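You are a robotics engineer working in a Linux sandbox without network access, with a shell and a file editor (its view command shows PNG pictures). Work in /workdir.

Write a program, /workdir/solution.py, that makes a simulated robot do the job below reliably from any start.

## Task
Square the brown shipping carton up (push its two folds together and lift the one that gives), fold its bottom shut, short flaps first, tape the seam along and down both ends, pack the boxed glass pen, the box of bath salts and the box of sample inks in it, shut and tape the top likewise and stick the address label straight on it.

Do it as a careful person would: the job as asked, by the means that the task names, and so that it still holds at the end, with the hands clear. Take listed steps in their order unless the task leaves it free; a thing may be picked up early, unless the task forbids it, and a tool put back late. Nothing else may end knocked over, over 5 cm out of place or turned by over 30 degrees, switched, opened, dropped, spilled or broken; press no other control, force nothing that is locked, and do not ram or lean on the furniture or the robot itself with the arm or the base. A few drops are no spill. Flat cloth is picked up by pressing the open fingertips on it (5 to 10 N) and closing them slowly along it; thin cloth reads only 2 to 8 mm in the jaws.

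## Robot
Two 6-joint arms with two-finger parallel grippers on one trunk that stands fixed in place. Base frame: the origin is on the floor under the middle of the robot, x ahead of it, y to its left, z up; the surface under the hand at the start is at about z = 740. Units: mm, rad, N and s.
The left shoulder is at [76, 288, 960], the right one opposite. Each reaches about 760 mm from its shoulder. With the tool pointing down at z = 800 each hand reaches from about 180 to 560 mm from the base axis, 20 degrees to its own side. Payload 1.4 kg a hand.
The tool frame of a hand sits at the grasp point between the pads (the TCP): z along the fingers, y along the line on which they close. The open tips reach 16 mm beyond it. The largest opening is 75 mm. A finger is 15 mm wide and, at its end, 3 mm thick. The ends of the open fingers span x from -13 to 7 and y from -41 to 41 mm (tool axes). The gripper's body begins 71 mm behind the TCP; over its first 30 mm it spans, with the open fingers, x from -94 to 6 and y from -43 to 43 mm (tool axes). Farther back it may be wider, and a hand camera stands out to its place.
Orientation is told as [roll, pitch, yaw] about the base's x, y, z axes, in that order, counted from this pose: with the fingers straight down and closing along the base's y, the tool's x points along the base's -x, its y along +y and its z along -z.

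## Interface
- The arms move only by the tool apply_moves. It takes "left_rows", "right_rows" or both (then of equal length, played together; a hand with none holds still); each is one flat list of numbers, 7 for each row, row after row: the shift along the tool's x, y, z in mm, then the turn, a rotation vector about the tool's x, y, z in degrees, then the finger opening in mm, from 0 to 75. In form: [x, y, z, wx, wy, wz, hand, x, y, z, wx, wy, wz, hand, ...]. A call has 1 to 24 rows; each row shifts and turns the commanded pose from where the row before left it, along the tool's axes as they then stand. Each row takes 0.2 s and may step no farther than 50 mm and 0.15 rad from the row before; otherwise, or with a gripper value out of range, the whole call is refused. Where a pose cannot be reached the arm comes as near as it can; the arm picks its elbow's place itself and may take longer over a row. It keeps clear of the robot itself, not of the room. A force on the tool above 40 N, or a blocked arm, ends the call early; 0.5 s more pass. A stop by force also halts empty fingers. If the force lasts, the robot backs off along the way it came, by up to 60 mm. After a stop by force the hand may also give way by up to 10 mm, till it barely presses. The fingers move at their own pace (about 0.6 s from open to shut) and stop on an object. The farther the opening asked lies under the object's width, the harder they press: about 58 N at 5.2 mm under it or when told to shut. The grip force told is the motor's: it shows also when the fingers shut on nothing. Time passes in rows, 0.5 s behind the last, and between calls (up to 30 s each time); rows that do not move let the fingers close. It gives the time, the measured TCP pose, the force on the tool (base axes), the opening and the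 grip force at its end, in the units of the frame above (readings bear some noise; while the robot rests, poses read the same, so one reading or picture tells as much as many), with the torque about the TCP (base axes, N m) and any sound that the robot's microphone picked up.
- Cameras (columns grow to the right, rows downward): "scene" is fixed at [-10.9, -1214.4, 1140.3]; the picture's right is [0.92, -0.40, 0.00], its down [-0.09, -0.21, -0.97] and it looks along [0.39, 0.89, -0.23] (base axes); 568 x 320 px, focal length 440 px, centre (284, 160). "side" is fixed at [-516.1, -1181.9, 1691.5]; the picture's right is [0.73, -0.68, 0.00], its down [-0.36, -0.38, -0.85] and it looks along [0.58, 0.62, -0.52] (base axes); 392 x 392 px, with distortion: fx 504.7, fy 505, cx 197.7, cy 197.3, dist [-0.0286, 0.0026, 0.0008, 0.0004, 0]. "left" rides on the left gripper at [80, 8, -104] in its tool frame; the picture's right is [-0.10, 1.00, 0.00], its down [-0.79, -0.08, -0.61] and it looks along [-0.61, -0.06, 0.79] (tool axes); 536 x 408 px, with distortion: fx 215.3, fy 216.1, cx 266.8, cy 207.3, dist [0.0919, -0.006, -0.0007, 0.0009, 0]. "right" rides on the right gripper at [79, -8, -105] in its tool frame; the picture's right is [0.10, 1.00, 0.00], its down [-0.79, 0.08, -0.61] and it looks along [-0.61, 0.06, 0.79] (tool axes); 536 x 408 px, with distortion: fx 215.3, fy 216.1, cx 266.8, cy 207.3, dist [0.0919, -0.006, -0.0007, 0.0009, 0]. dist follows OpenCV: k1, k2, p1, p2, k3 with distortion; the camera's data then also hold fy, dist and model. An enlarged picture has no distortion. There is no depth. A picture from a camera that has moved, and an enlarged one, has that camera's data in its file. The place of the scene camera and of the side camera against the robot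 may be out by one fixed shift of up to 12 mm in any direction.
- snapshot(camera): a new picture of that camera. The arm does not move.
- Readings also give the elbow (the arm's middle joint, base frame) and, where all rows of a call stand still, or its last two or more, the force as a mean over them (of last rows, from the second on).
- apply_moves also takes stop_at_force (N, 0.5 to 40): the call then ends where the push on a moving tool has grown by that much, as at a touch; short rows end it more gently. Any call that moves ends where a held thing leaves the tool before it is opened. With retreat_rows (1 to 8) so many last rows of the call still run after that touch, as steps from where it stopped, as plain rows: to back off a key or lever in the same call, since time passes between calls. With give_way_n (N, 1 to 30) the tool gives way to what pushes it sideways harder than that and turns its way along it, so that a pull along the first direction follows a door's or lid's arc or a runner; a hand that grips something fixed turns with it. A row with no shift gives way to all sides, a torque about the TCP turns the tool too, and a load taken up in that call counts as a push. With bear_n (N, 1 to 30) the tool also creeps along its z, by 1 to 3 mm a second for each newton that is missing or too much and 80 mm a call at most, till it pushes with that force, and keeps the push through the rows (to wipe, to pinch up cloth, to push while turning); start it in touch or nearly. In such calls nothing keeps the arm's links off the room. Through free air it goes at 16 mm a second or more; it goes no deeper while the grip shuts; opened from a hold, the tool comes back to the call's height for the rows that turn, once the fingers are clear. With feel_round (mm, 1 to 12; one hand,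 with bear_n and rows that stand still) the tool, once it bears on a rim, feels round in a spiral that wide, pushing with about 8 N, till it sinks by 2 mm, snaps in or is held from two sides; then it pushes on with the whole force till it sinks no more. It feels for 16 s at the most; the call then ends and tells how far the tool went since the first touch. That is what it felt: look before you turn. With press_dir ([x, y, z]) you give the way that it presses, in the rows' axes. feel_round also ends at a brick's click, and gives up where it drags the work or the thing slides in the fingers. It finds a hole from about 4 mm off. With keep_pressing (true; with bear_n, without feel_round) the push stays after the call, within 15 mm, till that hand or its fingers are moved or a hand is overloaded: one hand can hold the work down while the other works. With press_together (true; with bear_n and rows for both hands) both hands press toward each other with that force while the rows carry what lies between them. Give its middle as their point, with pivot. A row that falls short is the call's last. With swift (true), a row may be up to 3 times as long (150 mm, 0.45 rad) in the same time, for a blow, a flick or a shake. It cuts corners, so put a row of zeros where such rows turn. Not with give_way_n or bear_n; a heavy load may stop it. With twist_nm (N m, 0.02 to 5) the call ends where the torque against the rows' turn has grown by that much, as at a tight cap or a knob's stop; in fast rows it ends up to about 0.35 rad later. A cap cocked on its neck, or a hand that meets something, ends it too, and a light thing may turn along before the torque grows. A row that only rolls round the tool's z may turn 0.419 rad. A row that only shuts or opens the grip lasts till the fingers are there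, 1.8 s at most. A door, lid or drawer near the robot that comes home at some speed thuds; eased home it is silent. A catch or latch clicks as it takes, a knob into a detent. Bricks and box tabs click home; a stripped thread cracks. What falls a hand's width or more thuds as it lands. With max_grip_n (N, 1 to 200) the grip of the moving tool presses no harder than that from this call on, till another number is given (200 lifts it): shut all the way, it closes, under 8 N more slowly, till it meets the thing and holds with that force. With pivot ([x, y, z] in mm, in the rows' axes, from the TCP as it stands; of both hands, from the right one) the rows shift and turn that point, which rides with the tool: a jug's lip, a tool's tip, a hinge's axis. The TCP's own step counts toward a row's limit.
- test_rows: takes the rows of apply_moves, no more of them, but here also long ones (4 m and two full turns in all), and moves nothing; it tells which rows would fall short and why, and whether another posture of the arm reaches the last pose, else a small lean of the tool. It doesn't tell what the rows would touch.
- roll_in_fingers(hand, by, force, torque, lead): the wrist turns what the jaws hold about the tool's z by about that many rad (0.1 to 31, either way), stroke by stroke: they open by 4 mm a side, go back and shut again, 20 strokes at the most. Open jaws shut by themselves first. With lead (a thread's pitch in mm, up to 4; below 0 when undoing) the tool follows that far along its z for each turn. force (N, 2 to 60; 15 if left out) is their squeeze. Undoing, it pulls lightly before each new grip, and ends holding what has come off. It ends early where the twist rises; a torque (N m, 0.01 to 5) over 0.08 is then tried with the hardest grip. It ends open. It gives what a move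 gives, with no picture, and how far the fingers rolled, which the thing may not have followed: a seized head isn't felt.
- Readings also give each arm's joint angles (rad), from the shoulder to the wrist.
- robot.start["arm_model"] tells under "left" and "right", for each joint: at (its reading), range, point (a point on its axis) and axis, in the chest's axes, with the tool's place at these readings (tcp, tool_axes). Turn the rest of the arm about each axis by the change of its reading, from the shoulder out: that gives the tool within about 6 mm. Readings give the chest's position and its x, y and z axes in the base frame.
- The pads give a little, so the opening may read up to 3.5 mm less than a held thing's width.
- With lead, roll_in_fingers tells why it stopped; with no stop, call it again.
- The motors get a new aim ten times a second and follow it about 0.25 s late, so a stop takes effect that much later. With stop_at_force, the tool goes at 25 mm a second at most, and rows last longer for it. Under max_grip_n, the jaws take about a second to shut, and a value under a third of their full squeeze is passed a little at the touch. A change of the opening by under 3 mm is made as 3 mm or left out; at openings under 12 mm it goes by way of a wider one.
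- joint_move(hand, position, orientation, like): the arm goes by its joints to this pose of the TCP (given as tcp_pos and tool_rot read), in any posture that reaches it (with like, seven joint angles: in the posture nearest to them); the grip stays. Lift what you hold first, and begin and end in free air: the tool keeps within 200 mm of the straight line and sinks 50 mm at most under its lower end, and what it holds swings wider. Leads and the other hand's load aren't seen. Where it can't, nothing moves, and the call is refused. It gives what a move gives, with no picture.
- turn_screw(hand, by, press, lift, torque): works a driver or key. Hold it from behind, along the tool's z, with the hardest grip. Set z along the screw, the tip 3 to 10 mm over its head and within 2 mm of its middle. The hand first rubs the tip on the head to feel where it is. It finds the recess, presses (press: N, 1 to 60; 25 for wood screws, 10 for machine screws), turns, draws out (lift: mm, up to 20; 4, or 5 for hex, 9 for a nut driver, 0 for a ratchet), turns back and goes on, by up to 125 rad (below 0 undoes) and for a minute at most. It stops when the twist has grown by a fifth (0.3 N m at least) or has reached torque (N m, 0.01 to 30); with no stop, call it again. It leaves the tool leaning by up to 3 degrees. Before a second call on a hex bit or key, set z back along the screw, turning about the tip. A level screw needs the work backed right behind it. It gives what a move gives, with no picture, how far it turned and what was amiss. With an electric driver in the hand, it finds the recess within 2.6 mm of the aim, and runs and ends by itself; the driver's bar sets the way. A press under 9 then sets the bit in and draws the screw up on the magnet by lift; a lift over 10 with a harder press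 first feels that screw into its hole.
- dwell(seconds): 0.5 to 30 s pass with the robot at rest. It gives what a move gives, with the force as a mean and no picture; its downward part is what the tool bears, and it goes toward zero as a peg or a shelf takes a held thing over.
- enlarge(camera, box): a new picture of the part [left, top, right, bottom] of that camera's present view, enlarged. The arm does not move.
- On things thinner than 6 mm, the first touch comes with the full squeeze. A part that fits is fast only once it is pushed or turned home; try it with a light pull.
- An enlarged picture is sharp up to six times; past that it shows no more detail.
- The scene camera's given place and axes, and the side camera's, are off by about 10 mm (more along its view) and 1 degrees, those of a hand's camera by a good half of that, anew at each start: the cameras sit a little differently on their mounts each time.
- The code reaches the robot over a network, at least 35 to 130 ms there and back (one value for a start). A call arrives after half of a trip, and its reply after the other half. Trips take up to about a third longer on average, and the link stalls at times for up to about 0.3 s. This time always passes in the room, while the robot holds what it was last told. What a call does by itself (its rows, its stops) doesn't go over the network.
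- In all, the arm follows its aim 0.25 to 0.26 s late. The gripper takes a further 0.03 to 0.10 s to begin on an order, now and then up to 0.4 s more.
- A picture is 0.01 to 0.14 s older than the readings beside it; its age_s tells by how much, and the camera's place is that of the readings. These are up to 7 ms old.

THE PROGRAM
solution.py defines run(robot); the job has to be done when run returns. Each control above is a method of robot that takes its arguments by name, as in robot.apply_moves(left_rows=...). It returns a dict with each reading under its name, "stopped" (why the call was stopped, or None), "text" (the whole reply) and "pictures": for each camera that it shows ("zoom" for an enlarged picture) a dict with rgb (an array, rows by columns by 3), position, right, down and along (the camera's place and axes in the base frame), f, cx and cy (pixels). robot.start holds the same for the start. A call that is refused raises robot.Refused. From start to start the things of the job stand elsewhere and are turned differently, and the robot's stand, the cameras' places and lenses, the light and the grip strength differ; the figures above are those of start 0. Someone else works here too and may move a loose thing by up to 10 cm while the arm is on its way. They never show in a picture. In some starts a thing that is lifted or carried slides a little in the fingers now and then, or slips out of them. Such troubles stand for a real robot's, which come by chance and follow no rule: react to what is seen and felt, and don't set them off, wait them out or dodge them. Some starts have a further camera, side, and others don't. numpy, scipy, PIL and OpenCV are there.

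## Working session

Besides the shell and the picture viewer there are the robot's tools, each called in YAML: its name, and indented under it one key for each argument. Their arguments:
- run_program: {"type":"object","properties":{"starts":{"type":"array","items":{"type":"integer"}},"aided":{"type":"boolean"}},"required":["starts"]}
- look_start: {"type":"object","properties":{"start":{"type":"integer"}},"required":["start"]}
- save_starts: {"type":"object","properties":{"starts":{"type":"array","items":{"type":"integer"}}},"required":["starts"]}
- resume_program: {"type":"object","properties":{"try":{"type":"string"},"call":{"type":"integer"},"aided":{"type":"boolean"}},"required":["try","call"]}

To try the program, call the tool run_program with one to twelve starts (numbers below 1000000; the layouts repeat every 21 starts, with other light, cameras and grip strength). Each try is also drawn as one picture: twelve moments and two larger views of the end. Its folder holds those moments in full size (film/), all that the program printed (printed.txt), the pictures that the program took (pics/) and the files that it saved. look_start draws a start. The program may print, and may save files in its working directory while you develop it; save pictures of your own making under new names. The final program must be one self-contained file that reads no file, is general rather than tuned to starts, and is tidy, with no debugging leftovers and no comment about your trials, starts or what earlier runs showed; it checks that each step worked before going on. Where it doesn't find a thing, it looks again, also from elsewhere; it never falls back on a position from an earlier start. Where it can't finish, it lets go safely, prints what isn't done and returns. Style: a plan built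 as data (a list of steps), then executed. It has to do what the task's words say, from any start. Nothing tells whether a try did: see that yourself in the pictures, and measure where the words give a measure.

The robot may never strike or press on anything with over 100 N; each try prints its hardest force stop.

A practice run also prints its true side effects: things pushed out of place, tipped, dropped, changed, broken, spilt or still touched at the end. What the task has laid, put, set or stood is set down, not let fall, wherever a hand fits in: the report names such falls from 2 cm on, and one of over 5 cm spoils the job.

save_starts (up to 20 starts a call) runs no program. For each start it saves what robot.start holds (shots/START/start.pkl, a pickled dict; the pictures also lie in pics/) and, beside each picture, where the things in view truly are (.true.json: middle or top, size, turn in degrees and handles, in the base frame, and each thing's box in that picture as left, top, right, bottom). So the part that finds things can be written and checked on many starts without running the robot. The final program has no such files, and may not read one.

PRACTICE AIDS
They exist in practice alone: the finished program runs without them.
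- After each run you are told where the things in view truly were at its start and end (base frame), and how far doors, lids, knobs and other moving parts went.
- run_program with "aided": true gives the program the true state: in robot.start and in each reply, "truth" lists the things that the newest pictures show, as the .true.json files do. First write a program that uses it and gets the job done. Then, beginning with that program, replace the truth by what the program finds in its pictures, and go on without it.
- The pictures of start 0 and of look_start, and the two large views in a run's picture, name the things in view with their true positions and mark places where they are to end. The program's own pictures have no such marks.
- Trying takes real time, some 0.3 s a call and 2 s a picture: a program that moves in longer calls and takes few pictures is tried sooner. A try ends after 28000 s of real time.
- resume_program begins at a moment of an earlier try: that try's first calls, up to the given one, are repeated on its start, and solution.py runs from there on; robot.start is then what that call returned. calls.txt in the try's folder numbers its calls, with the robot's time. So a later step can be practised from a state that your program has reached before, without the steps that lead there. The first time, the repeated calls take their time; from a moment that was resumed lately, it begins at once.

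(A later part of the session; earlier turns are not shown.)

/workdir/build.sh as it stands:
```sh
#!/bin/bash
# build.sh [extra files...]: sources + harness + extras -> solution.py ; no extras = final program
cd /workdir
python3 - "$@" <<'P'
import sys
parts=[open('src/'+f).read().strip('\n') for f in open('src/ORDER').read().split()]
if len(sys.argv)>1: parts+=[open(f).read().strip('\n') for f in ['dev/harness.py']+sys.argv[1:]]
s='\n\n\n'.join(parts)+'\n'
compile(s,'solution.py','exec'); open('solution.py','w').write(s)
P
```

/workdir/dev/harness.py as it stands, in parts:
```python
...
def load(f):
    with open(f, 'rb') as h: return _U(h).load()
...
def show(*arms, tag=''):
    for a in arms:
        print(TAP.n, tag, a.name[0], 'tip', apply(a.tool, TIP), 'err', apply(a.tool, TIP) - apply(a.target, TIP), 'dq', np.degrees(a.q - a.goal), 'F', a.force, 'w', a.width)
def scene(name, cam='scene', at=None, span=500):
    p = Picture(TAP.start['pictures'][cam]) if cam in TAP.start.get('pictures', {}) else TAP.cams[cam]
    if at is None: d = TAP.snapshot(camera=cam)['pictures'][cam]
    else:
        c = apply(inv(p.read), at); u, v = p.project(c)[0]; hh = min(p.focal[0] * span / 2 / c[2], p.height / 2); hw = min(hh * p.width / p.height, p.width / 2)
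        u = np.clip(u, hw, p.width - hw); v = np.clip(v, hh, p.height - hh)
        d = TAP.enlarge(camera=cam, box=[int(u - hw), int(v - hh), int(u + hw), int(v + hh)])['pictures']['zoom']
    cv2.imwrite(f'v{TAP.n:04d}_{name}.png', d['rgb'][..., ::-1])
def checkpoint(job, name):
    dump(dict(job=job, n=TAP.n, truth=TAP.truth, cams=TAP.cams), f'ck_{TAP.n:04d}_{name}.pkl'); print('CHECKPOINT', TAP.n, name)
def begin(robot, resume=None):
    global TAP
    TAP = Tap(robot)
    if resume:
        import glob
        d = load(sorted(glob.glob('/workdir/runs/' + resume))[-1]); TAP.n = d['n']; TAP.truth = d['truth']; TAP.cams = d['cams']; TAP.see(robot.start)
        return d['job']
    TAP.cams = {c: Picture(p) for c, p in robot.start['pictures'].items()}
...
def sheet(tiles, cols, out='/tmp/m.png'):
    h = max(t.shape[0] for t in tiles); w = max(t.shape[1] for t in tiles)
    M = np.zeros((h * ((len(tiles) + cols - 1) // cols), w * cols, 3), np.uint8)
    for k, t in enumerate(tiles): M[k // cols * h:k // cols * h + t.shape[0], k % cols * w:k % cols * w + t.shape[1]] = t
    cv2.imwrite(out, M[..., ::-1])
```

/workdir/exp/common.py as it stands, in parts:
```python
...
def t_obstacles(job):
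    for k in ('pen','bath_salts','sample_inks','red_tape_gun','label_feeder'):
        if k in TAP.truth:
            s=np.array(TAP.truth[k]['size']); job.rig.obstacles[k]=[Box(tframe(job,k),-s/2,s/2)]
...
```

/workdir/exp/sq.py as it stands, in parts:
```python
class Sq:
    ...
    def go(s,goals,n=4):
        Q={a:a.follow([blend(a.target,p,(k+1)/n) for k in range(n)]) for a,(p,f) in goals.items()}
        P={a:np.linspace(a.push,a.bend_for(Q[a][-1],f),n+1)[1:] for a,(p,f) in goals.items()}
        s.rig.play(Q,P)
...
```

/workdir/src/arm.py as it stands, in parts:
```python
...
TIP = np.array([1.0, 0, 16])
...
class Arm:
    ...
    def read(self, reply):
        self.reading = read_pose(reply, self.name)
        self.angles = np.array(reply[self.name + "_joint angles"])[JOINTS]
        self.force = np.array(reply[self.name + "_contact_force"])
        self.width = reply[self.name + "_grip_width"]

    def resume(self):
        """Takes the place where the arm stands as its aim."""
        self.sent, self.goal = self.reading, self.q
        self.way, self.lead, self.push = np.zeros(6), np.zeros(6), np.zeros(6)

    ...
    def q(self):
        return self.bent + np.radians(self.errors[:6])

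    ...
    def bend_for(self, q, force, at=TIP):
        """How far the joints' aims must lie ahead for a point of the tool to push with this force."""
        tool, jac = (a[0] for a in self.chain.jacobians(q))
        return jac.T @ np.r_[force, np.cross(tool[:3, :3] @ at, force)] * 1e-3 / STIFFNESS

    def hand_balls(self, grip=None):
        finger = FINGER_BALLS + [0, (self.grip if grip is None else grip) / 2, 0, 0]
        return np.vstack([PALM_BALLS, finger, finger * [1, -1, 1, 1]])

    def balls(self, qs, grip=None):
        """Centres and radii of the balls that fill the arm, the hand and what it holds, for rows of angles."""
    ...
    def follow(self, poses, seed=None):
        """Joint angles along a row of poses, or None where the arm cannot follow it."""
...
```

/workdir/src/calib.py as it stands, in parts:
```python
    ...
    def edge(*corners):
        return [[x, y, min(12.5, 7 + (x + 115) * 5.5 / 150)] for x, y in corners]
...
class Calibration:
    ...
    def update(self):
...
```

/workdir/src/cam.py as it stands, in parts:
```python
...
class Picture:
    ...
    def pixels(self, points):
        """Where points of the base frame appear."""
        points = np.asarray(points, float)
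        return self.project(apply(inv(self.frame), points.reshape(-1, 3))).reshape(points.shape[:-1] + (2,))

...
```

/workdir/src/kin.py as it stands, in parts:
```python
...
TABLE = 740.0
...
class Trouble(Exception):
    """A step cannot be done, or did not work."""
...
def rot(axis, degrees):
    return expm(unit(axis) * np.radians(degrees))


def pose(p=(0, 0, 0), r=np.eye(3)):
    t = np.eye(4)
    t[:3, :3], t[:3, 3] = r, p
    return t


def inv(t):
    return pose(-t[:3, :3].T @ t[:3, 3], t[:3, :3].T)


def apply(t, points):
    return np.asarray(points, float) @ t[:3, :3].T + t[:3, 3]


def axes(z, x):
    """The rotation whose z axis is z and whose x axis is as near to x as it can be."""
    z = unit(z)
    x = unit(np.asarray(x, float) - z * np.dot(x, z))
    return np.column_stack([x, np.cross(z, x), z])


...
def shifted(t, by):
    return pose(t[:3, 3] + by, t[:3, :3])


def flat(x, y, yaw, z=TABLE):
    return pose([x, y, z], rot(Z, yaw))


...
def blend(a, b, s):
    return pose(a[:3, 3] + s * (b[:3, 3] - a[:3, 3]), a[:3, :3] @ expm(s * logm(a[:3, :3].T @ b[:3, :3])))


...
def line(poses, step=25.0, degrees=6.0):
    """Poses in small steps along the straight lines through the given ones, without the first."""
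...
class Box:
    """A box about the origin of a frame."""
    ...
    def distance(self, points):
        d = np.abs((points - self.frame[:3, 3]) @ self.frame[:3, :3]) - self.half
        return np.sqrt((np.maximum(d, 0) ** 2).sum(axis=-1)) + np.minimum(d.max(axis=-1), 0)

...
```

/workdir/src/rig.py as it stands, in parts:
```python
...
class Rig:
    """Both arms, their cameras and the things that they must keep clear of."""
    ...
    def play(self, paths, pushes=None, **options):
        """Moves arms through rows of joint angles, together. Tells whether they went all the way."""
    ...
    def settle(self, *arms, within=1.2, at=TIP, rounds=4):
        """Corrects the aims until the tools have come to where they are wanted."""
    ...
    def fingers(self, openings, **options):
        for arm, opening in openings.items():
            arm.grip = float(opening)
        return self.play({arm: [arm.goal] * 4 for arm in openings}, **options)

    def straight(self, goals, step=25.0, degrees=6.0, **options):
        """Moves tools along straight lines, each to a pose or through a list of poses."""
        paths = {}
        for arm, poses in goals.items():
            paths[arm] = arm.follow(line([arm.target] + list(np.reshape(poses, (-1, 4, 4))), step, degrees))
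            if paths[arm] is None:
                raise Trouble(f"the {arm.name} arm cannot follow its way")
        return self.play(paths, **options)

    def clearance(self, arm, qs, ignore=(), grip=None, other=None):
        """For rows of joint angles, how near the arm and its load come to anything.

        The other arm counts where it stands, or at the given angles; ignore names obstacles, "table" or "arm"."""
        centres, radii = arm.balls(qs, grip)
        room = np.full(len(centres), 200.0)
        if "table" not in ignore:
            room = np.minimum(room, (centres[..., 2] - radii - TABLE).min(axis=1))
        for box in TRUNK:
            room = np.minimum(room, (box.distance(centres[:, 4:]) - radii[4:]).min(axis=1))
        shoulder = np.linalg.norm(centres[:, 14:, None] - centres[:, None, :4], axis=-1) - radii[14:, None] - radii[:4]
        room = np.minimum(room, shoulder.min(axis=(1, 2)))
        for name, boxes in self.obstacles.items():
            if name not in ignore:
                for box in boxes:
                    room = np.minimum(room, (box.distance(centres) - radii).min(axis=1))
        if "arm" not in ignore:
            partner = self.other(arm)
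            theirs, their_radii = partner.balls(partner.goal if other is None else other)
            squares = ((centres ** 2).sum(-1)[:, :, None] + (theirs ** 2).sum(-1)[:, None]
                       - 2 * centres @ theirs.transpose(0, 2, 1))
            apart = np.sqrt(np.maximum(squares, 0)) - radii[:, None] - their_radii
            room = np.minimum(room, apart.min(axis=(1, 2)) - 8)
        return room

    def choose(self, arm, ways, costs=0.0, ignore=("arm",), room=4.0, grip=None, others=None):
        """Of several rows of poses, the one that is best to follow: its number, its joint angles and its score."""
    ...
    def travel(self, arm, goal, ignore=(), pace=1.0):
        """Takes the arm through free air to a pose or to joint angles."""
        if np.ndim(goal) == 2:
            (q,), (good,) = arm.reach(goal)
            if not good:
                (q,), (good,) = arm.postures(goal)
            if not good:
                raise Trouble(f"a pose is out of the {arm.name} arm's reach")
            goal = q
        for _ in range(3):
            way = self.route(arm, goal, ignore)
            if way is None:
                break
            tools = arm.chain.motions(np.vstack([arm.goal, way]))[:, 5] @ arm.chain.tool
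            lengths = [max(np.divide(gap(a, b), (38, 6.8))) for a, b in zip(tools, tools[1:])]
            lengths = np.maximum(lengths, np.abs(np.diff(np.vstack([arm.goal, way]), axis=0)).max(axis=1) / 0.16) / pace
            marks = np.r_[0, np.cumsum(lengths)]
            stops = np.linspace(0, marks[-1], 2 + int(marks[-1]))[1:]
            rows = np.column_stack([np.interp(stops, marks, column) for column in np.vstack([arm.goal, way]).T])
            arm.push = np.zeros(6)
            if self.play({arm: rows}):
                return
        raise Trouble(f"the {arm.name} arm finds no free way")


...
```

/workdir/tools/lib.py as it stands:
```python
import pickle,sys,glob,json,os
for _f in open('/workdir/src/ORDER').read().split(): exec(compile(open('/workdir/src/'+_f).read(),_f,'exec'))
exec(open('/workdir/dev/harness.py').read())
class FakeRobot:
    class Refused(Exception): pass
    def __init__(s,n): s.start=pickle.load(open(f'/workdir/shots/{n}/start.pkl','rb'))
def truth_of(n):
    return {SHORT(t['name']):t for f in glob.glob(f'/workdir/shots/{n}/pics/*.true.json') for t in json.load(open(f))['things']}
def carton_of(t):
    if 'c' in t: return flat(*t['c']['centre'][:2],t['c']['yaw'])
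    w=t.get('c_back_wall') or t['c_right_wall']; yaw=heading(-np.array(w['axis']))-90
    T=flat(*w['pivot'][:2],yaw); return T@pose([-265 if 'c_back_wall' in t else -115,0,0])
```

View /tmp/m.png

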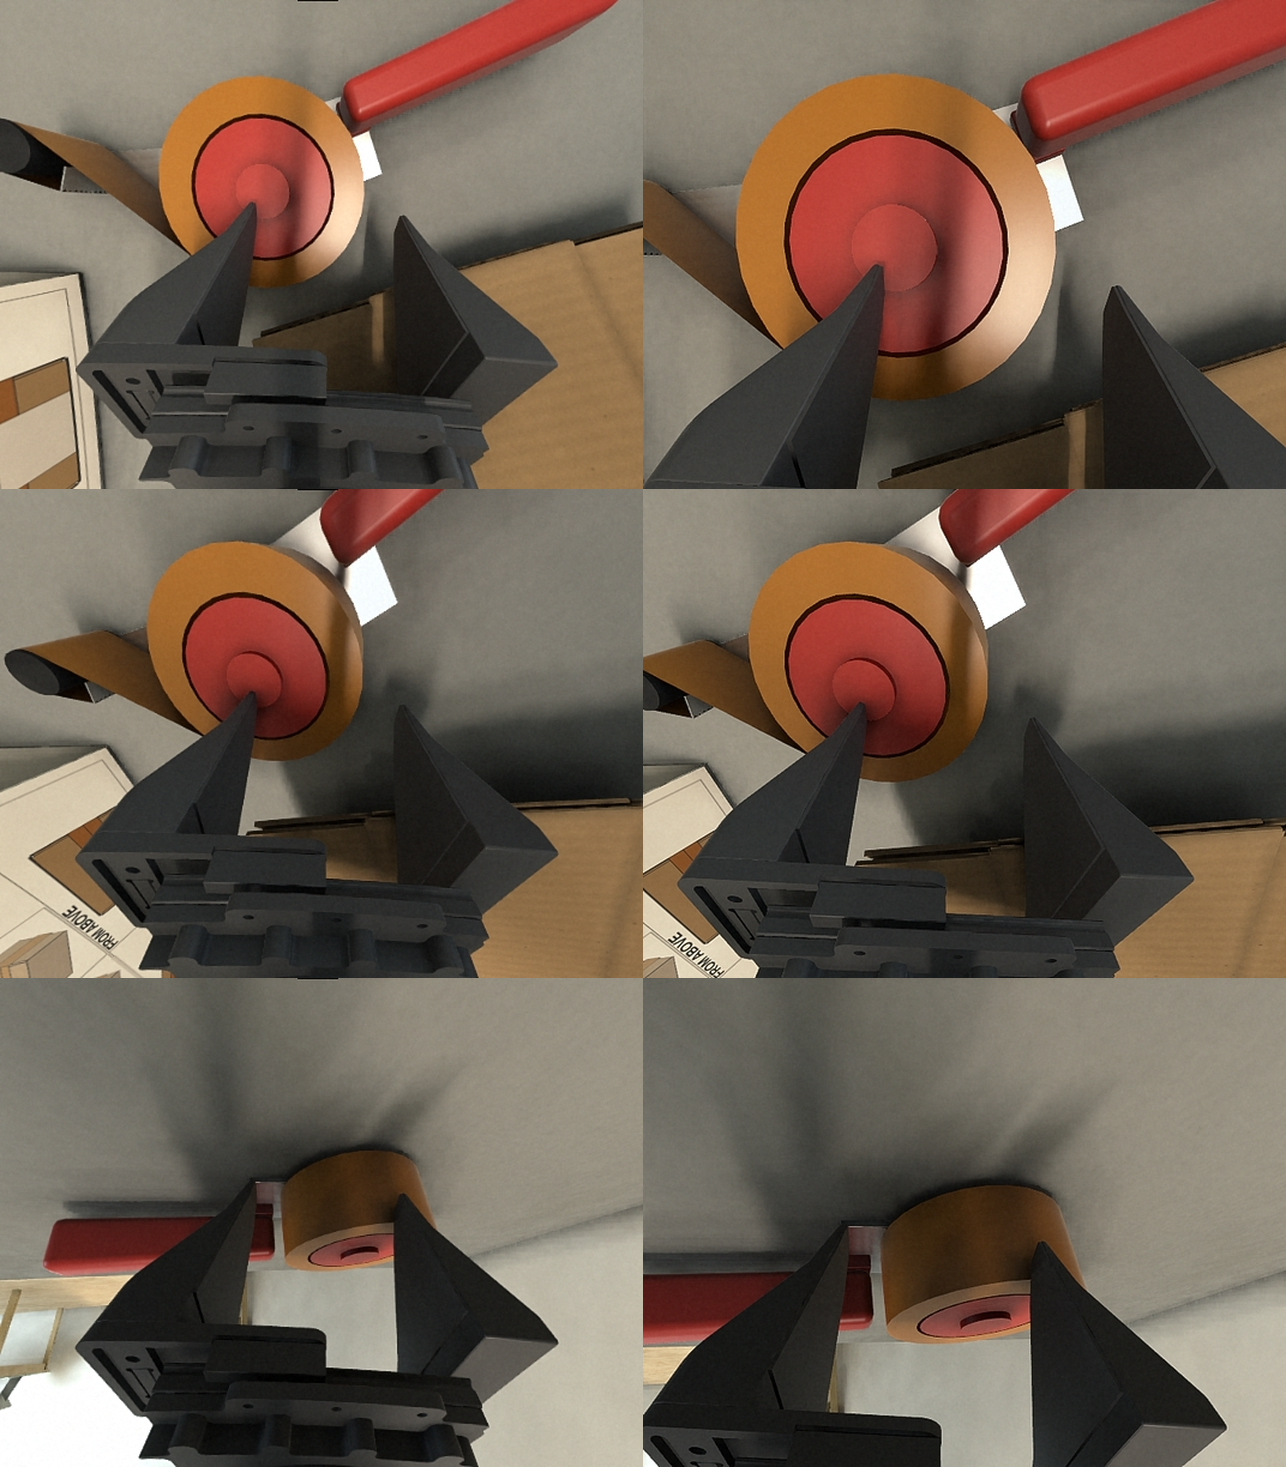

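```bash
cd /workdir; cat > /tmp/a.py <<'EOF'
exec(open('/workdir/tools/lib.py').read()); exec(open('/workdir/exp/common.py').read())
d=load('/workdir/runs/015_start4/gun.pkl'); ck=load('/workdir/runs/015_start4/ck_0170_free.pkl'); rig=ck['job'].rig
tiles=[]
for p in d['pics'][::2]:
    a=p.arm; q=p.bent+np.radians(a.errors[:6]); c,r=a.balls(q); dist=rig.obstacles['c'][0].distance(c[0])-r
    print(q.round(2),dist.min().round(),dist.argmin(),c[0,dist.argmin()])
print(rig.obstacles['c'][0].frame)
G=d['G']
for p in d['pics'][:4]:
    xs,ys=np.meshgrid(np.arange(-170,175,.4),np.arange(80,-80,-.4))
    P=apply(G,np.stack([xs,ys,xs*0+55],-1).reshape(-1,3)).reshape(xs.shape+(3,)); px=p.pixels(P).astype(np.float32)
    im=cv2.remap(p.rgb.astype(np.uint8),px[...,0],px[...,1],cv2.INTER_CUBIC)
    for x in range(-150,175,50): cv2.line(im,(int((x+170)/.4),0),(int((x+170)/.4),400),(0,0,255),1)
    for y in (-50,0,50): cv2.line(im,(0,int((80-y)/.4)),(900,int((80-y)/.4)),(0,0,255),1)
    tiles.append(im); print(apply(inv(G),p.frame[:3,3]))
a=cv2.resize(d['pics'][0].rgb[80:200,0:170].astype(np.uint8),None,fx=4,fy=4,interpolation=cv2.INTER_CUBIC)[:400]
b=cv2.resize(d['pics'][2].rgb[90:210,0:170].astype(np.uint8),None,fx=4,fy=4,interpolation=cv2.INTER_CUBIC)[:400]
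g=lambda x:(255*(x/255.)**.6).astype(np.uint8)
sheet([tiles[0],g(a),tiles[2],g(b)],2)
EOF
python3 /tmp/a.py
```

```text
[-0.2  1.1  1.1  0.9  2.  -1.8] 35.0 13 [ 547.1 -407.3  932.7]
[-0.4  0.9  1.3  0.8  1.6 -1.8] 64.0 40 [ 464.8 -439.1  856.6]
[-0.6  0.8  1.5  0.3  1.7  0.6] 77.0 26 [ 435.7 -469.7  843.1]
[[   0.2    1.     0.   382.6]
 [  -1.     0.2    0.  -257.4]
 [   0.     0.     1.   820.5]
 [   0.     0.     0.     1. ]]
[ 17.8  11.4 195.8]
[ 17.8  11.4 195.8]
[-67.3 -13.4 173.6]
[-67.3 -13.4 173.6]
```

View /tmp/m.png

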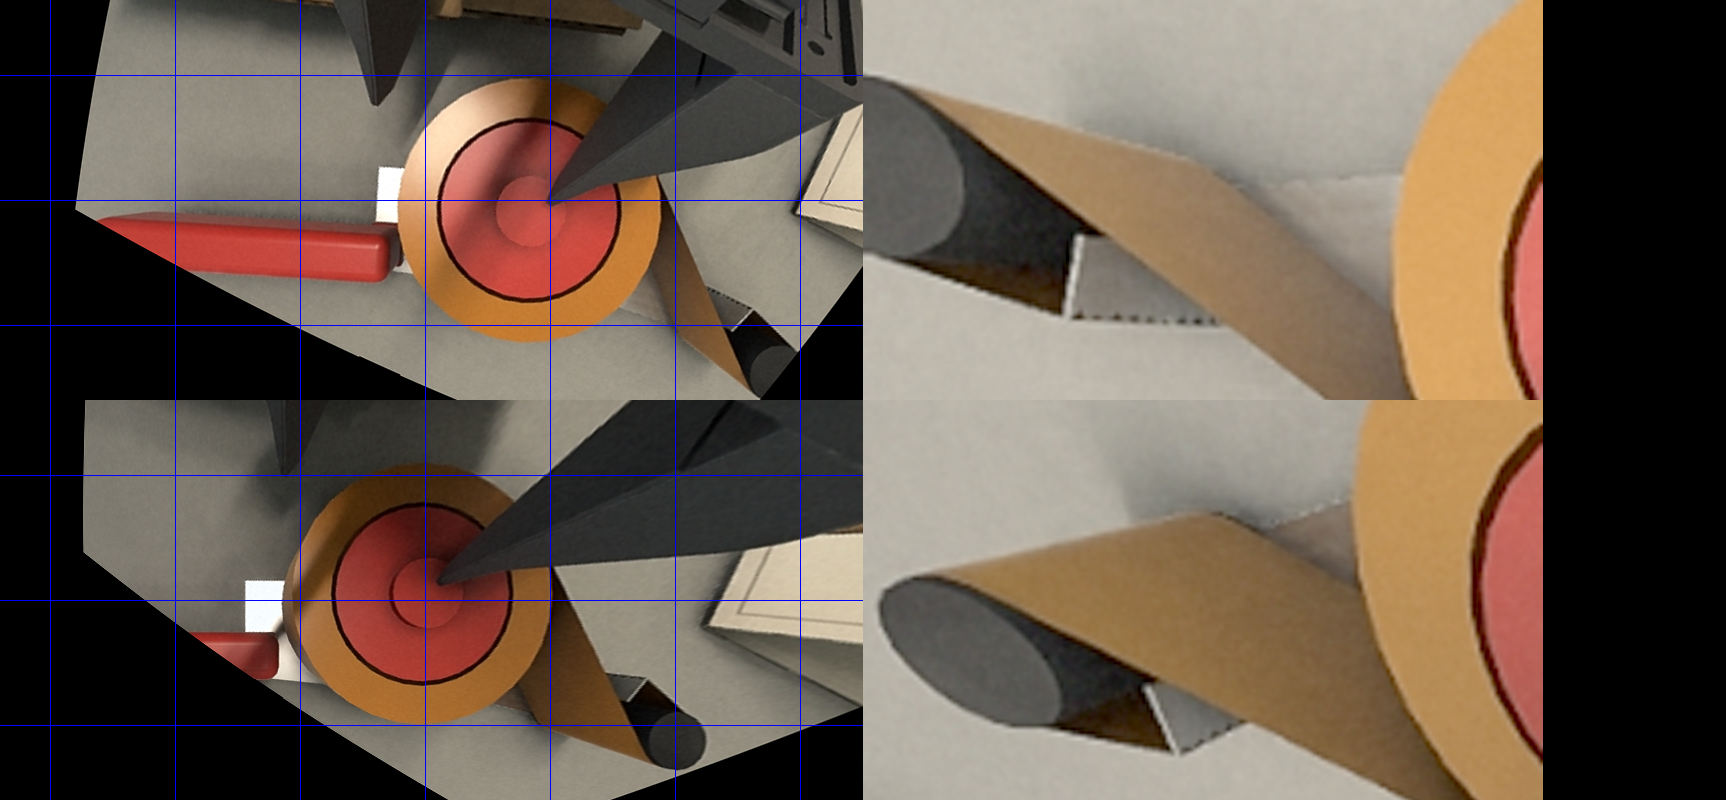

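```bash
cd /workdir
cat > src/carton.py <<'EOF'
# ----------------------------------------------------------------------------------------------------------------------
# The carton
# ----------------------------------------------------------------------------------------------------------------------

LENGTH, WIDTH, HEIGHT, FLAP, BOARD = 230.0, 150.0, 111.0, 76.0, 3.5
WALLS = ("front", "right", "back", "left")
SHORT_WALLS, LONG_WALLS = ("left", "right"), ("front", "back")
TOP, BOTTOM = 1, -1


class Carton:
    """The carton's frame lies in its middle, x toward its right wall and z toward its top.

    The corner angle is 0 when it is flat and 90 when it is square; a flap's angle is 0 in line with its wall
    and 90 when it is shut."""

    def __init__(self, frame, corner=90.0, flaps=None):
        self.frame, self.corner = frame, corner
        self.flaps = dict(flaps or {(wall, end): 0.0 for wall in WALLS for end in (TOP, BOTTOM)})

    def copy(self, frame=None, corner=None):
        return Carton(self.frame if frame is None else frame, self.corner if corner is None else corner, self.flaps)

    def wall(self, name):
        """The frame in the middle of a wall's board, with y pointing out of the carton and z toward its top."""
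        across = rot(Z, -self.corner)[:, 0]
        middle, turned = {"front": (-across * WIDTH / 2, 0), "right": (X * LENGTH / 2, -self.corner),
                          "back": (across * WIDTH / 2, 180), "left": (-X * LENGTH / 2, 180 - self.corner)}[name]
        return self.frame @ pose(middle, rot(Z, turned)) @ pose(Y * BOARD / 2)

    def flap(self, name, end, angle=None):
        """The frame in the middle of a flap's crease, with y on its outer side and z toward its free edge."""
        angle = self.flaps[name, end] if angle is None else angle
        height = HEIGHT / 2 - (BOARD if name in SHORT_WALLS else 0)
        return self.wall(name) @ pose(Z * end * height, np.diag([end, 1.0, end]) @ rot(X, angle))

    def panels(self):
        """A box for each wall and flap."""
        boxes = {}
        for name in WALLS:
            half = np.array([WIDTH, BOARD, HEIGHT - 2 * BOARD] if name in SHORT_WALLS else [LENGTH, BOARD, HEIGHT]) / 2
            boxes[name] = Box(self.wall(name), -half, half)
            for end in (TOP, BOTTOM):
                boxes[name, end] = Box(self.flap(name, end), [3 - half[0], -BOARD / 2, 0], [half[0] - 3, BOARD / 2, FLAP])
        return boxes

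    def corners(self):
        signs = np.mgrid[-1:2:2, -1:2:2, -1:2:2].reshape(3, -1).T
        return np.vstack([apply(box.frame, signs * box.half) for box in self.panels().values()])

    def rested(self):
        """The same carton, lowered or raised on to the table."""
        return self.copy(shifted(self.frame, Z * (TABLE - self.corners()[:, 2].min())))
EOF
sed -i '/^LENGTH, WIDTH, HEIGHT, FLAP, BOARD/,+1d' src/calib.py; echo "kin.py cam.py fit.py arm.py rig.py carton.py calib.py" > src/ORDER
cat >> dev/harness.py <<'EOF'
def truth_carton(t=None, G=np.eye(4)):
    t = t or TAP.truth; parts = {k: v for k, v in t.items() if k.startswith('c_') and 'now' in v}
    newest = max(v.get('n', 0) for v in parts.values()); fresh = {k: v for k, v in parts.items() if v.get('n', 0) == newest}
    ws = [(v.get('n', 0), v['now'] if 'back' not in k else 180 - v['now']) for k, v in parts.items() if k.endswith('wall')]
    c = Carton(np.eye(4), max(ws)[1] if ws else 2.0)
    for (w, e) in c.flaps:
        k = f"c_{w}_{'top' if e > 0 else 'bottom'}"
        if k in parts: c.flaps[w, e] = parts[k]['now']
    P = c.panels(); A, B = [], []
    for k, v in fresh.items():
        _, w, kind = k.split('_')
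        if kind == 'wall': A.append(P[w].frame[:3, 3]); B.append(v['centre'])
        else:
            e = 1 if kind == 'top' else -1
            A += [P[w, e].frame[:3, 3], c.flap(w, e)[:3, 3]]; B += [v['centre'], v['pivot']]
    A, B = np.array(A), np.array(B, float); r = Rotation.align_vectors(B - B.mean(0), A - A.mean(0))[0].as_matrix()
    c.frame = pose(B.mean(0) - r @ A.mean(0), r); c.misfit = np.abs(apply(c.frame, A) - B).max(); c.frame = G @ c.frame
    return c
def describe(c):
    f = c.frame
    return f"at {f[:3,3]} x {f[:3,0].round(2).tolist()} z {f[:3,2].round(2).tolist()} corner {c.corner:.1f} bot(f,r,b,l) {np.array([c.flaps[w,-1] for w in WALLS])} top {np.array([c.flaps[w,1] for w in WALLS])}"
EOF
cat > /tmp/a.py <<'EOF'
exec(open('/workdir/tools/lib.py').read()); exec(open('/workdir/exp/common.py').read())
for n in (0,4,8): c=truth_carton(truth_of(n)); print(describe(c),c.misfit)
ck=load('/workdir/runs/015_start4/ck_0170_free.pkl'); c=truth_carton(ck['truth']); print(describe(c),c.misfit)
rig=Rig(FakeRobot(4)); L,R=rig.arms
def gripper(side,beta,psi,s):
    # frame: x away, y left, z up, carton centre origin; side +1 left
    n=-side*Y; d=rot(Y,psi)@X; z=np.cos(np.radians(beta))*n+np.sin(np.radians(beta))*d
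    r=axes(z,s*n) if abs(s)==1 else axes(z,np.cross(n,d)*s)
    return pose(side*Y*118.5-r@TIP,r)
for name,ss,betas in (('open',(1,-1),(30,42)),('shut',(2,-2),(40,50,60))):
  print(name)
  for x in (330,400,470,540):
    row=''
    for y in (-300,-200,-100,0):
      best=(-1,)
      for yaw in (0,-15,-30):
        sl=[]
        for a in (L,R):
            opts=[(b,p,s) for b in betas for p in range(-20,61,10) for s in ss]
            ways=[[flat(x,y,yaw,TABLE+h)@pose(r=rot(Y,t))@gripper(a.side,b,p,s) for t,h in ((0,80),(20,130),(45,160),(70,160),(90,131))] for b,p,s in opts]
            k,q,sc=rig.choose(a,ways,room=5,grip=75 if name=='open' else 0)
            sl.append((-1,None) if k is None else (np.minimum(q-a.chain.low,a.chain.high-q).min().round(2),opts[k]))
        best=max(best,(min(sl[0][0],sl[1][0]),yaw,str(sl[0][1]),str(sl[1][1])))
      row+=' | %5.2f %3s %13s %13s'%(best if len(best)>1 else (-1,'','',''))
    print(x,row.replace(', ',','))
EOF
python3 /tmp/a.py
```

```text
at [ 406.9 -242.5  746.3] x [0.08, -1.0, -0.0] z [1.0, 0.08, 0.0] corner 2.0 bot(f,r,b,l) [ 0. -0.  0.  0.] top [ 0. -0.  0.  0.] 0.6702676243991732
at [ 369.7 -227.5  746.3] x [0.22, -0.98, -0.0] z [0.98, 0.22, 0.0] corner 2.0 bot(f,r,b,l) [ 0. -0.  0.  0.] top [0. 0. 0. 0.] 0.6293298082581487
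at [ 467.7 -270.3  746.4] x [0.36, -0.93, 0.0] z [0.93, 0.36, 0.0] corner 2.0 bot(f,r,b,l) [ 0. -0.  0.  0.] top [0. 0. 0. 0.] 0.6322870577528192
at [ 392.9 -291.7  807. ] x [0.09, -1.0, 0.0] z [1.0, 0.09, 0.0] corner 57.4 bot(f,r,b,l) [ 0.1 -0.   0.   0. ] top [0.3 0.  0.  1.1] 0.5375463295238205
open
330  |  0.08 -15  (30,20,-1)   (42,10,1) |  0.24 -30   (30,10,1)   (30,40,1) |  0.14   0  (30,60,-1)   (42,30,1) |  0.10   0   (42,40,1)   (42,40,1)
400  |  0.03 -15   (30,0,-1)   (42,10,1) |  0.15 -15  (30,20,-1)   (42,20,1) |  0.16   0  (30,40,-1)   (42,20,1) |  0.15   0   (42,30,1)   (42,30,1)
470  | -1.00   0  (30,10,-1)          None |  0.14 -15    (30,0,1)   (30,10,1) |  0.11   0  (30,30,-1)   (30,10,1) |  0.24   0   (30,20,1)   (30,20,1)
540  | -1.00   0          None          None | -1.00   0  (30,10,-1)          None |  0.03   0  (30,10,-1)    (30,0,1) |  0.25   0   (30,10,1)   (30,10,1)
shut
330  | -1.00   0  (40,40,-2)          None |  0.06 -15  (40,30,-2)   (40,30,2) |  0.07   0  (40,50,-2)   (40,30,2) |  0.11   0  (40,40,-2)   (40,40,2)
400  | -1.00   0  (40,20,-2)          None | -1.00   0  (40,40,-2)          None |  0.02   0  (40,30,-2)   (60,20,2) |  0.12   0  (40,30,-2)   (40,30,2)
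470  | -1.00   0          None          None | -1.00   0          None          None | -1.00   0  (40,20,-2)          None |  0.02   0  (40,20,-2)   (40,20,2)
540  | -1.00   0          None          None | -1.00   0          None          None | -1.00   0          None          None | -1.00   0          None          None
```

```bash
cd /workdir; python3 - <<'EOF'
s=open('src/rig.py').read()
a=s.index('    def straight('); b=s.index('    def clearance(')
s=s[:a]+'''    def straight(self, goals, thrusts=None, step=25.0, degrees=6.0, rows=1, at=TIP, **options):
        """Moves tools together along straight lines, each to a pose or through a list of poses.

        Thrusts are the forces with which the point "at" of a tool shall push when it gets to these poses."""
        keys = {arm: [arm.target, *np.reshape(poses, (-1, 4, 4))] for arm, poses in goals.items()}
        count = len(next(iter(keys.values()))) - 1
        marks = [k + (part + 1) / parts for k in range(count)
                 for parts in [max(rows, *(len(line(poses[k:k + 2], step, degrees)) for poses in keys.values()))]
                 for part in range(parts)]
        paths, pushes = {}, {}
        for arm, poses in keys.items():
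            legs = [int(np.ceil(mark)) - 1 for mark in marks]
            paths[arm] = arm.follow([blend(poses[k], poses[k + 1], mark - k) for k, mark in zip(legs, marks)])
            if paths[arm] is None:
                raise Trouble(f"the {arm.name} arm cannot follow its way")
            forces = np.vstack([arm.thrust, np.broadcast_to((thrusts or {}).get(arm, np.zeros(3)), (count, 3))])
            pushes[arm] = [arm.bend_for(q, forces[k] + (mark - k) * (forces[k + 1] - forces[k]), at)
                           for q, k, mark in zip(paths[arm], legs, marks)]
            arm.thrust = forces[-1]
        return self.play(paths, pushes, **options)

'''+s[b:]
s=s.replace("            arm.push = np.zeros(6)\n            if self.play({arm: rows})","            arm.push, arm.thrust = np.zeros(6), np.zeros(3)\n            if self.play({arm: rows})")
open('src/rig.py','w').write(s)
s=open('src/arm.py').read()
s=s.replace("""        self.sent, self.goal = self.reading, self.q
        self.way, self.lead, self.push = np.zeros(6), np.zeros(6), np.zeros(6)""","""        self.sent, self.goal = self.reading, self.q
        self.way, self.lead, self.push, self.thrust = np.zeros(6), np.zeros(6), np.zeros(6), np.zeros(3)""")
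open('src/arm.py','w').write(s)
EOF
cat > exp/man.py <<'EOF'
def see(job,tag=''):
    c=job.c=truth_carton(G=job.G); job.rig.obstacles.pop('c',None)
    job.rig.obstacles.update({k:[b] for k,b in c.panels().items()}); print(TAP.n,tag,describe(c)); return c
PANELS=tuple(Carton(np.eye(4)).panels())
def clamp(job,goal,force=5,lift=25):
    """both hands on the end walls; carry the carton to goal"""
    rig=job.rig; c=job.c; n=6; frames=[]
    for k in range(n+1):
        f=c.copy(blend(c.frame,goal,k/n)).rested().frame; frames.append(shifted(f,Z*lift*(0<k<n)))
    frames=[frames[0],shifted(frames[0],Z*lift)]+frames[1:-1]+[shifted(frames[-1],Z*lift),frames[-1]]
    plans={}
    for arm in rig.arms:
        name=max(SHORT_WALLS,key=lambda w:arm.side*c.wall(w)[1,3]); W=inv(c.frame)@c.wall(name); ways=[]; opts=[]; costs=[]
        for beta in (10,25,35,42):
            for psi in range(0,360,10):
                for s in (1,-1):
                    d=rot(Y,psi)@X; r=axes(-np.cos(np.radians(beta))*Y+np.sin(np.radians(beta))*d,-s*Y)
                    g=W@pose(Y*BOARD/2-r@[1+5*s,0,16],r); out=shifted(g,W[:3,1]*22)
                    if (c.frame@g)[2,2]>.1: continue
                    ways.append([frames[0]@out]+[f@g for f in frames]+[frames[-1]@out]); opts.append((beta,psi,s))
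        ways=np.array(ways)
        hb=arm.hand_balls(75); hb=hb[hb[:,2]<0]
        ok=np.array([min((b.distance(apply(w[1],hb[:,:3]))-hb[:,3]).min() for b in c.panels().values())>1 for w in ways])
        k,q,sc=rig.choose(arm,ways[ok],ignore=PANELS+('arm',),grip=75)
        if k is None: print(arm.name,'no way'); return False
        print(arm.name,np.array(opts)[ok][k],round(sc,1)); plans[arm]=(ways[ok][k],q,[-(f@W)[:3,1]*force for f in frames])
    rig.fingers({a:75 for a in rig.arms})
    for a,(w,q,f) in plans.items(): rig.travel(a,q[0])
    rig.settle(*rig.arms,within=2)
    rig.straight({a:[w[1],w[1]] for a,(w,q,f) in plans.items()},{a:[0*Z,f[0]] for a,(w,q,f) in plans.items()},rows=3); show(*rig.arms); see(job,'clamped')
    rig.straight({a:w[2:6] for a,(w,q,f) in plans.items()},{a:f[1:5] for a,(w,q,f) in plans.items()},step=15,degrees=4); show(*rig.arms); see(job,'half'); scene('half',at=goal[:3,3],span=600)
    rig.straight({a:w[6:-1] for a,(w,q,f) in plans.items()},{a:f[5:] for a,(w,q,f) in plans.items()},step=15,degrees=4); show(*rig.arms); see(job,'down')
    rig.straight({a:[w[-2],w[-1]] for a,(w,q,f) in plans.items()},rows=3); see(job,'free'); return True
def lying(x,y,yaw): return pose([x,y,0],rot(Z,yaw)@axes(X,-Y))
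EOF
cat > exp/e6.py <<'EOF'
def run(robot):
    job=begin(robot,'013*/ck_0152*'); s=Sq(job); rig=job.rig; L,R=rig.arms
    for a in rig.arms: a.thrust=np.zeros(3)
    for k in range(4): s.go({s.R:(shifted(s.R.target,(s.ex*.6+Z*.8)*22),0*Z)},2)
    see(job); t_obstacles(job)
    clamp(job,lying(390,-160,-10)) and clamp(job,pose([390,-160,0],rot(Y,0)@rot(Z,-10)@axes(-Z,-Y)))
    scene('up',at=job.c.frame[:3,3],span=600); checkpoint(job,'up')
EOF
./build.sh exp/common.py exp/sq.py exp/man.py exp/e6.py
```

```text
(no output)
```

resume_program:
  try: "013_start4"
  call: 152
  aided: true

```text
start 4: the program ran to its end; ended at 337 s after 26 calls; force stops 1, the hardest at 40 N; side effects: po carton back is still touched; picture: runs/016_start4/film.png
truly, at the start (base frame, mm): brown shipping carton middle [353.0, -154.0, 742.0], turned -77.0 degrees; boxed glass pen middle [313.0, 116.0, 756.0], turned 73.0 degrees; brown shipping carton inside top [305.0, -165.0, 818.0], turned -77.0 degrees; box of bath salts middle [478.0, 219.0, 760.0], turned -14.0 degrees; box of sample inks middle [436.0, 91.0, 762.0], turned -161.0 degrees; address label middle [581.0, 65.0, 815.0], turned -85.0 degrees; brown shipping carton left wall middle [344.0, -115.0, 748.0], turned to 2.0 degrees (shut 90.0, open 0.0); brown shipping carton front bottom flap middle [262.0, -175.0, 742.0], turned to 0.0 degrees (shut 90.0, open 0.0); brown shipping carton back wall middle [386.0, -301.0, 751.0], turned to 178.0 degrees (shut 90.0, open 0.0); brown shipping carton left bottom flap middle [257.0, -135.0, 748.0], turned to 0.0 degrees (shut 90.0, open 0.0); brown shipping carton back bottom flap middle [295.0, -321.0, 751.0], turned to 0.0 degrees (shut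 90.0, open 0.0); brown shipping carton front top flap middle [445.0, -134.0, 742.0], turned to 0.0 degrees (shut 90.0, open 0.0); brown shipping carton left top flap middle [432.0, -95.0, 748.0], turned to 0.0 degrees (shut 90.0, open 0.0); brown shipping carton right wall middle [395.0, -340.0, 744.0], turned to 2.0 degrees (shut 90.0, open 0.0); brown shipping carton back top flap middle [478.0, -280.0, 751.0], turned to 0.0 degrees (shut 90.0, open 0.0); brown shipping carton right bottom flap middle [307.0, -359.0, 744.0], turned to -0.0 degrees (shut 90.0, open 0.0)
truly, at the end (base frame, mm): brown shipping carton middle [378.0, -170.0, 742.0], turned -101.0 degrees; boxed glass pen middle [295.0, 322.0, 756.0], turned 79.0 degrees; brown shipping carton inside top [329.0, -160.0, 819.0], turned -101.0 degrees; box of bath salts middle [502.0, 368.0, 760.0], turned -1.0 degrees; box of sample inks middle [412.0, 321.0, 762.0], turned -151.0 degrees; address label middle [581.0, 65.0, 815.0], turned -85.0 degrees; brown shipping carton right wall middle [358.0, -272.0, 818.0], turned to 99.7 degrees (shut 90.0, open 0.0); brown shipping carton right top flap middle [446.0, -290.0, 818.0], turned to -0.0 degrees (shut 90.0, open 0.0); brown shipping carton left wall middle [403.0, -43.0, 817.0], turned to 99.7 degrees (shut 90.0, open 0.0); brown shipping carton right bottom flap middle [269.0, -255.0, 818.0], turned to -0.0 degrees (shut 90.0, open 0.0); brown shipping carton back wall middle [383.0, -145.0, 893.0], turned to 80.4 degrees (shut 90.0, open 0.0); brown shipping carton left top flap middle [491.0, -61.0, 817.0], turned to 1.1 degrees (shut 90.0, open 0.0); brown shipping carton left bottom flap middle [315.0, -25.0, 817.0], turned to -0.0 degrees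 (shut 90.0, open 0.0); brown shipping carton back top flap middle [475.0, -163.0, 893.0], turned to 0.1 degrees (shut 90.0, open 0.0); brown shipping carton back bottom flap middle [291.0, -127.0, 893.0], turned to 0.1 degrees (shut 90.0, open 0.0); brown shipping carton front top flap middle [470.0, -188.0, 743.0], turned to 1.3 degrees (shut 90.0, open 0.0)
truly, parts that move: brown shipping carton left wall turns from 90 (shut) to 0 (open) degrees: 2 at the start, 2 to 133.9 on the way, 99.7 at the end; brown shipping carton front bottom flap turns from 90 (shut) to 0 (open) degrees: 0 at the start, 0 to 0 on the way, 0 at the end; brown shipping carton back wall turns from 90 (shut) to 0 (open) degrees: 178 at the start, 46.1 to 178 on the way, 80.4 at the end; brown shipping carton left bottom flap turns from 90 (shut) to 0 (open) degrees: 0 at the start, 0 to 0 on the way, -0 at the end; brown shipping carton back bottom flap turns from 90 (shut) to 0 (open) degrees: 0 at the start, 0 to 0.1 on the way, 0.1 at the end; brown shipping carton front top flap turns from 90 (shut) to 0 (open) degrees: 0 at the start, 0 to 1.7 on the way, 1.3 at the end; brown shipping carton left top flap turns from 90 (shut) to 0 (open) degrees: 0 at the start, 0 to 1.1 on the way, 1.1 at the end; brown shipping carton right wall turns from 90 (shut) to 0 (open) degrees: 2 at the start, 2 to 133.9 on the way, 99.7 at the end
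.7 bot(f,r,b,l) [ 0. -0.  0. -0.] top [ 0.3 -0.   0.   1.1]
  >> 166  ['stops so far: 1, the hardest at 40 N']
166  l tip [404.9 -42.6 814.7] err [-4.5 -1.5  0.6] dq [ 0.3  0.2 -0.2  1.1 -0.7 -0.9] F [1.8 4.6 1.5] w 74.8
166  r tip [ 369.3 -281.1  815. ] err [-1.3 -0.7 -0.4] dq [-0.3  0.2 -0.3  0.9 -0.1 -0.9] F [-2.6 -2.8  2.7] w 75.0
166 down at [ 381.4 -159.4  818.7] x [-0.18, -0.98, 0.0] z [0.98, -0.18, -0.0] corner 92.1 bot(f,r,b,l) [ 0. -0.  0. -0.] top [ 0.3 -0.   0.   1.1]
  >> 167  ['stops so far: 1, the hardest at 40 N']
167 free at [ 381.4 -159.5  818.7] x [-0.18, -0.98, 0.0] z [0.98, -0.18, 0.0] corner 91.5 bot(f,r,b,l) [ 0. -0.  0. -0.] top [ 0.3 -0.   0.   1.1]
left [ 25 310  -1] 19.4
right [ 42 250   1] 11.0
  >> 168  ['stops so far: 1, the hardest at 40 N']
  >> 169  ['stops so far: 1, the hardest at 40 N']
  >> 170  ['stops so far: 1, the hardest at 40 N']
  >> 171  ['stops so far: 1, the hardest at 40 N']
  >> 172  ['stops so far: 1, the hardest at 40 N']
  >> 173  ['stops so far: 1, the hardest at 40 N']
173  l tip [405.8 -42.2 817.6] err [-0.7 -0.6  2.1] dq [-0.1  0.   0.1 -0.7 -0.6  0.2] F [ 0.3  5.8 -1.5] w 74.8
173  r tip [ 361.8 -280.   819. ] err [-1.   0.   1.5] dq [-0.2 -0.1  0.2 -0.2 -0.4  0. ] F [-1.3 -5.   2.1] w 75.0
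173 clamped at [ 381.9 -160.1  818.8] x [-0.17, -0.98, 0.0] z [0.98, -0.17, 0.0] corner 91.1 bot(f,r,b,l) [ 0. -0.  0. -0.] top [ 0.3 -0.   0.   1.1]
  >> 174  ['stops so far: 1, the hardest at 40 N']
174  l tip [404.5 -50.1 915.1] err [-2.8 -9.   6.5] dq [ 0.6  0.3 -0.6 -1.1 -1.9 -0.4] F [-5.2  5.2 -1.2] w 74.8
174  r tip [ 365.4 -274.4  913.5] err [-0.4  5.6  3.2] dq [ 0.7  0.   0.2  0.1 -1.3 -0.1] F [-4.8  1.7  0.6] w 75.0
174 half at [ 380.2 -164.9  843.5] x [-0.18, -0.96, -0.22] z [0.98, -0.19, 0.0] corner 103.2 bot(f,r,b,l) [ 0. -0.  0. -0.] top [ 1.3 -0.   0.   1.1]
  >> 176  ['stops so far: 1, the hardest at 40 N']
176  l tip [410.9 -53.5 921.7] err [  3.  -12.8  53.7] dq [-0.2 -1.9 -3.4  3.  -8.8 -2.1] F [2.6 3.8 9.9] w 74.1
176  r tip [ 378.4 -266.8  912.6] err [10.6 13.  44.6] dq [ 0.4 -2.6 -1.   6.4 -8.2 -1.3] F [-1.2 -2.9 14.4] w 74.4
176 down at [ 382.8 -158.9  820.1] x [-0.18, -0.98, 0.0] z [0.98, -0.18, -0.03] corner 93.0 bot(f,r,b,l) [ 0.  -0.   0.1 -0. ] top [ 1.7 -0.   0.1  1.1]
  >> 177  ['stops so far: 1, the hardest at 40 N']
177 free at [ 382.2 -149.9  817.5] x [-0.18, -0.98, 0.0] z [0.98, -0.18, 0.0] corner 99.6 bot(f,r,b,l) [ 0.  -0.   0.1 -0. ] top [ 1.3 -0.   0.1  1.1]
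CHECKPOINT 178 up
```

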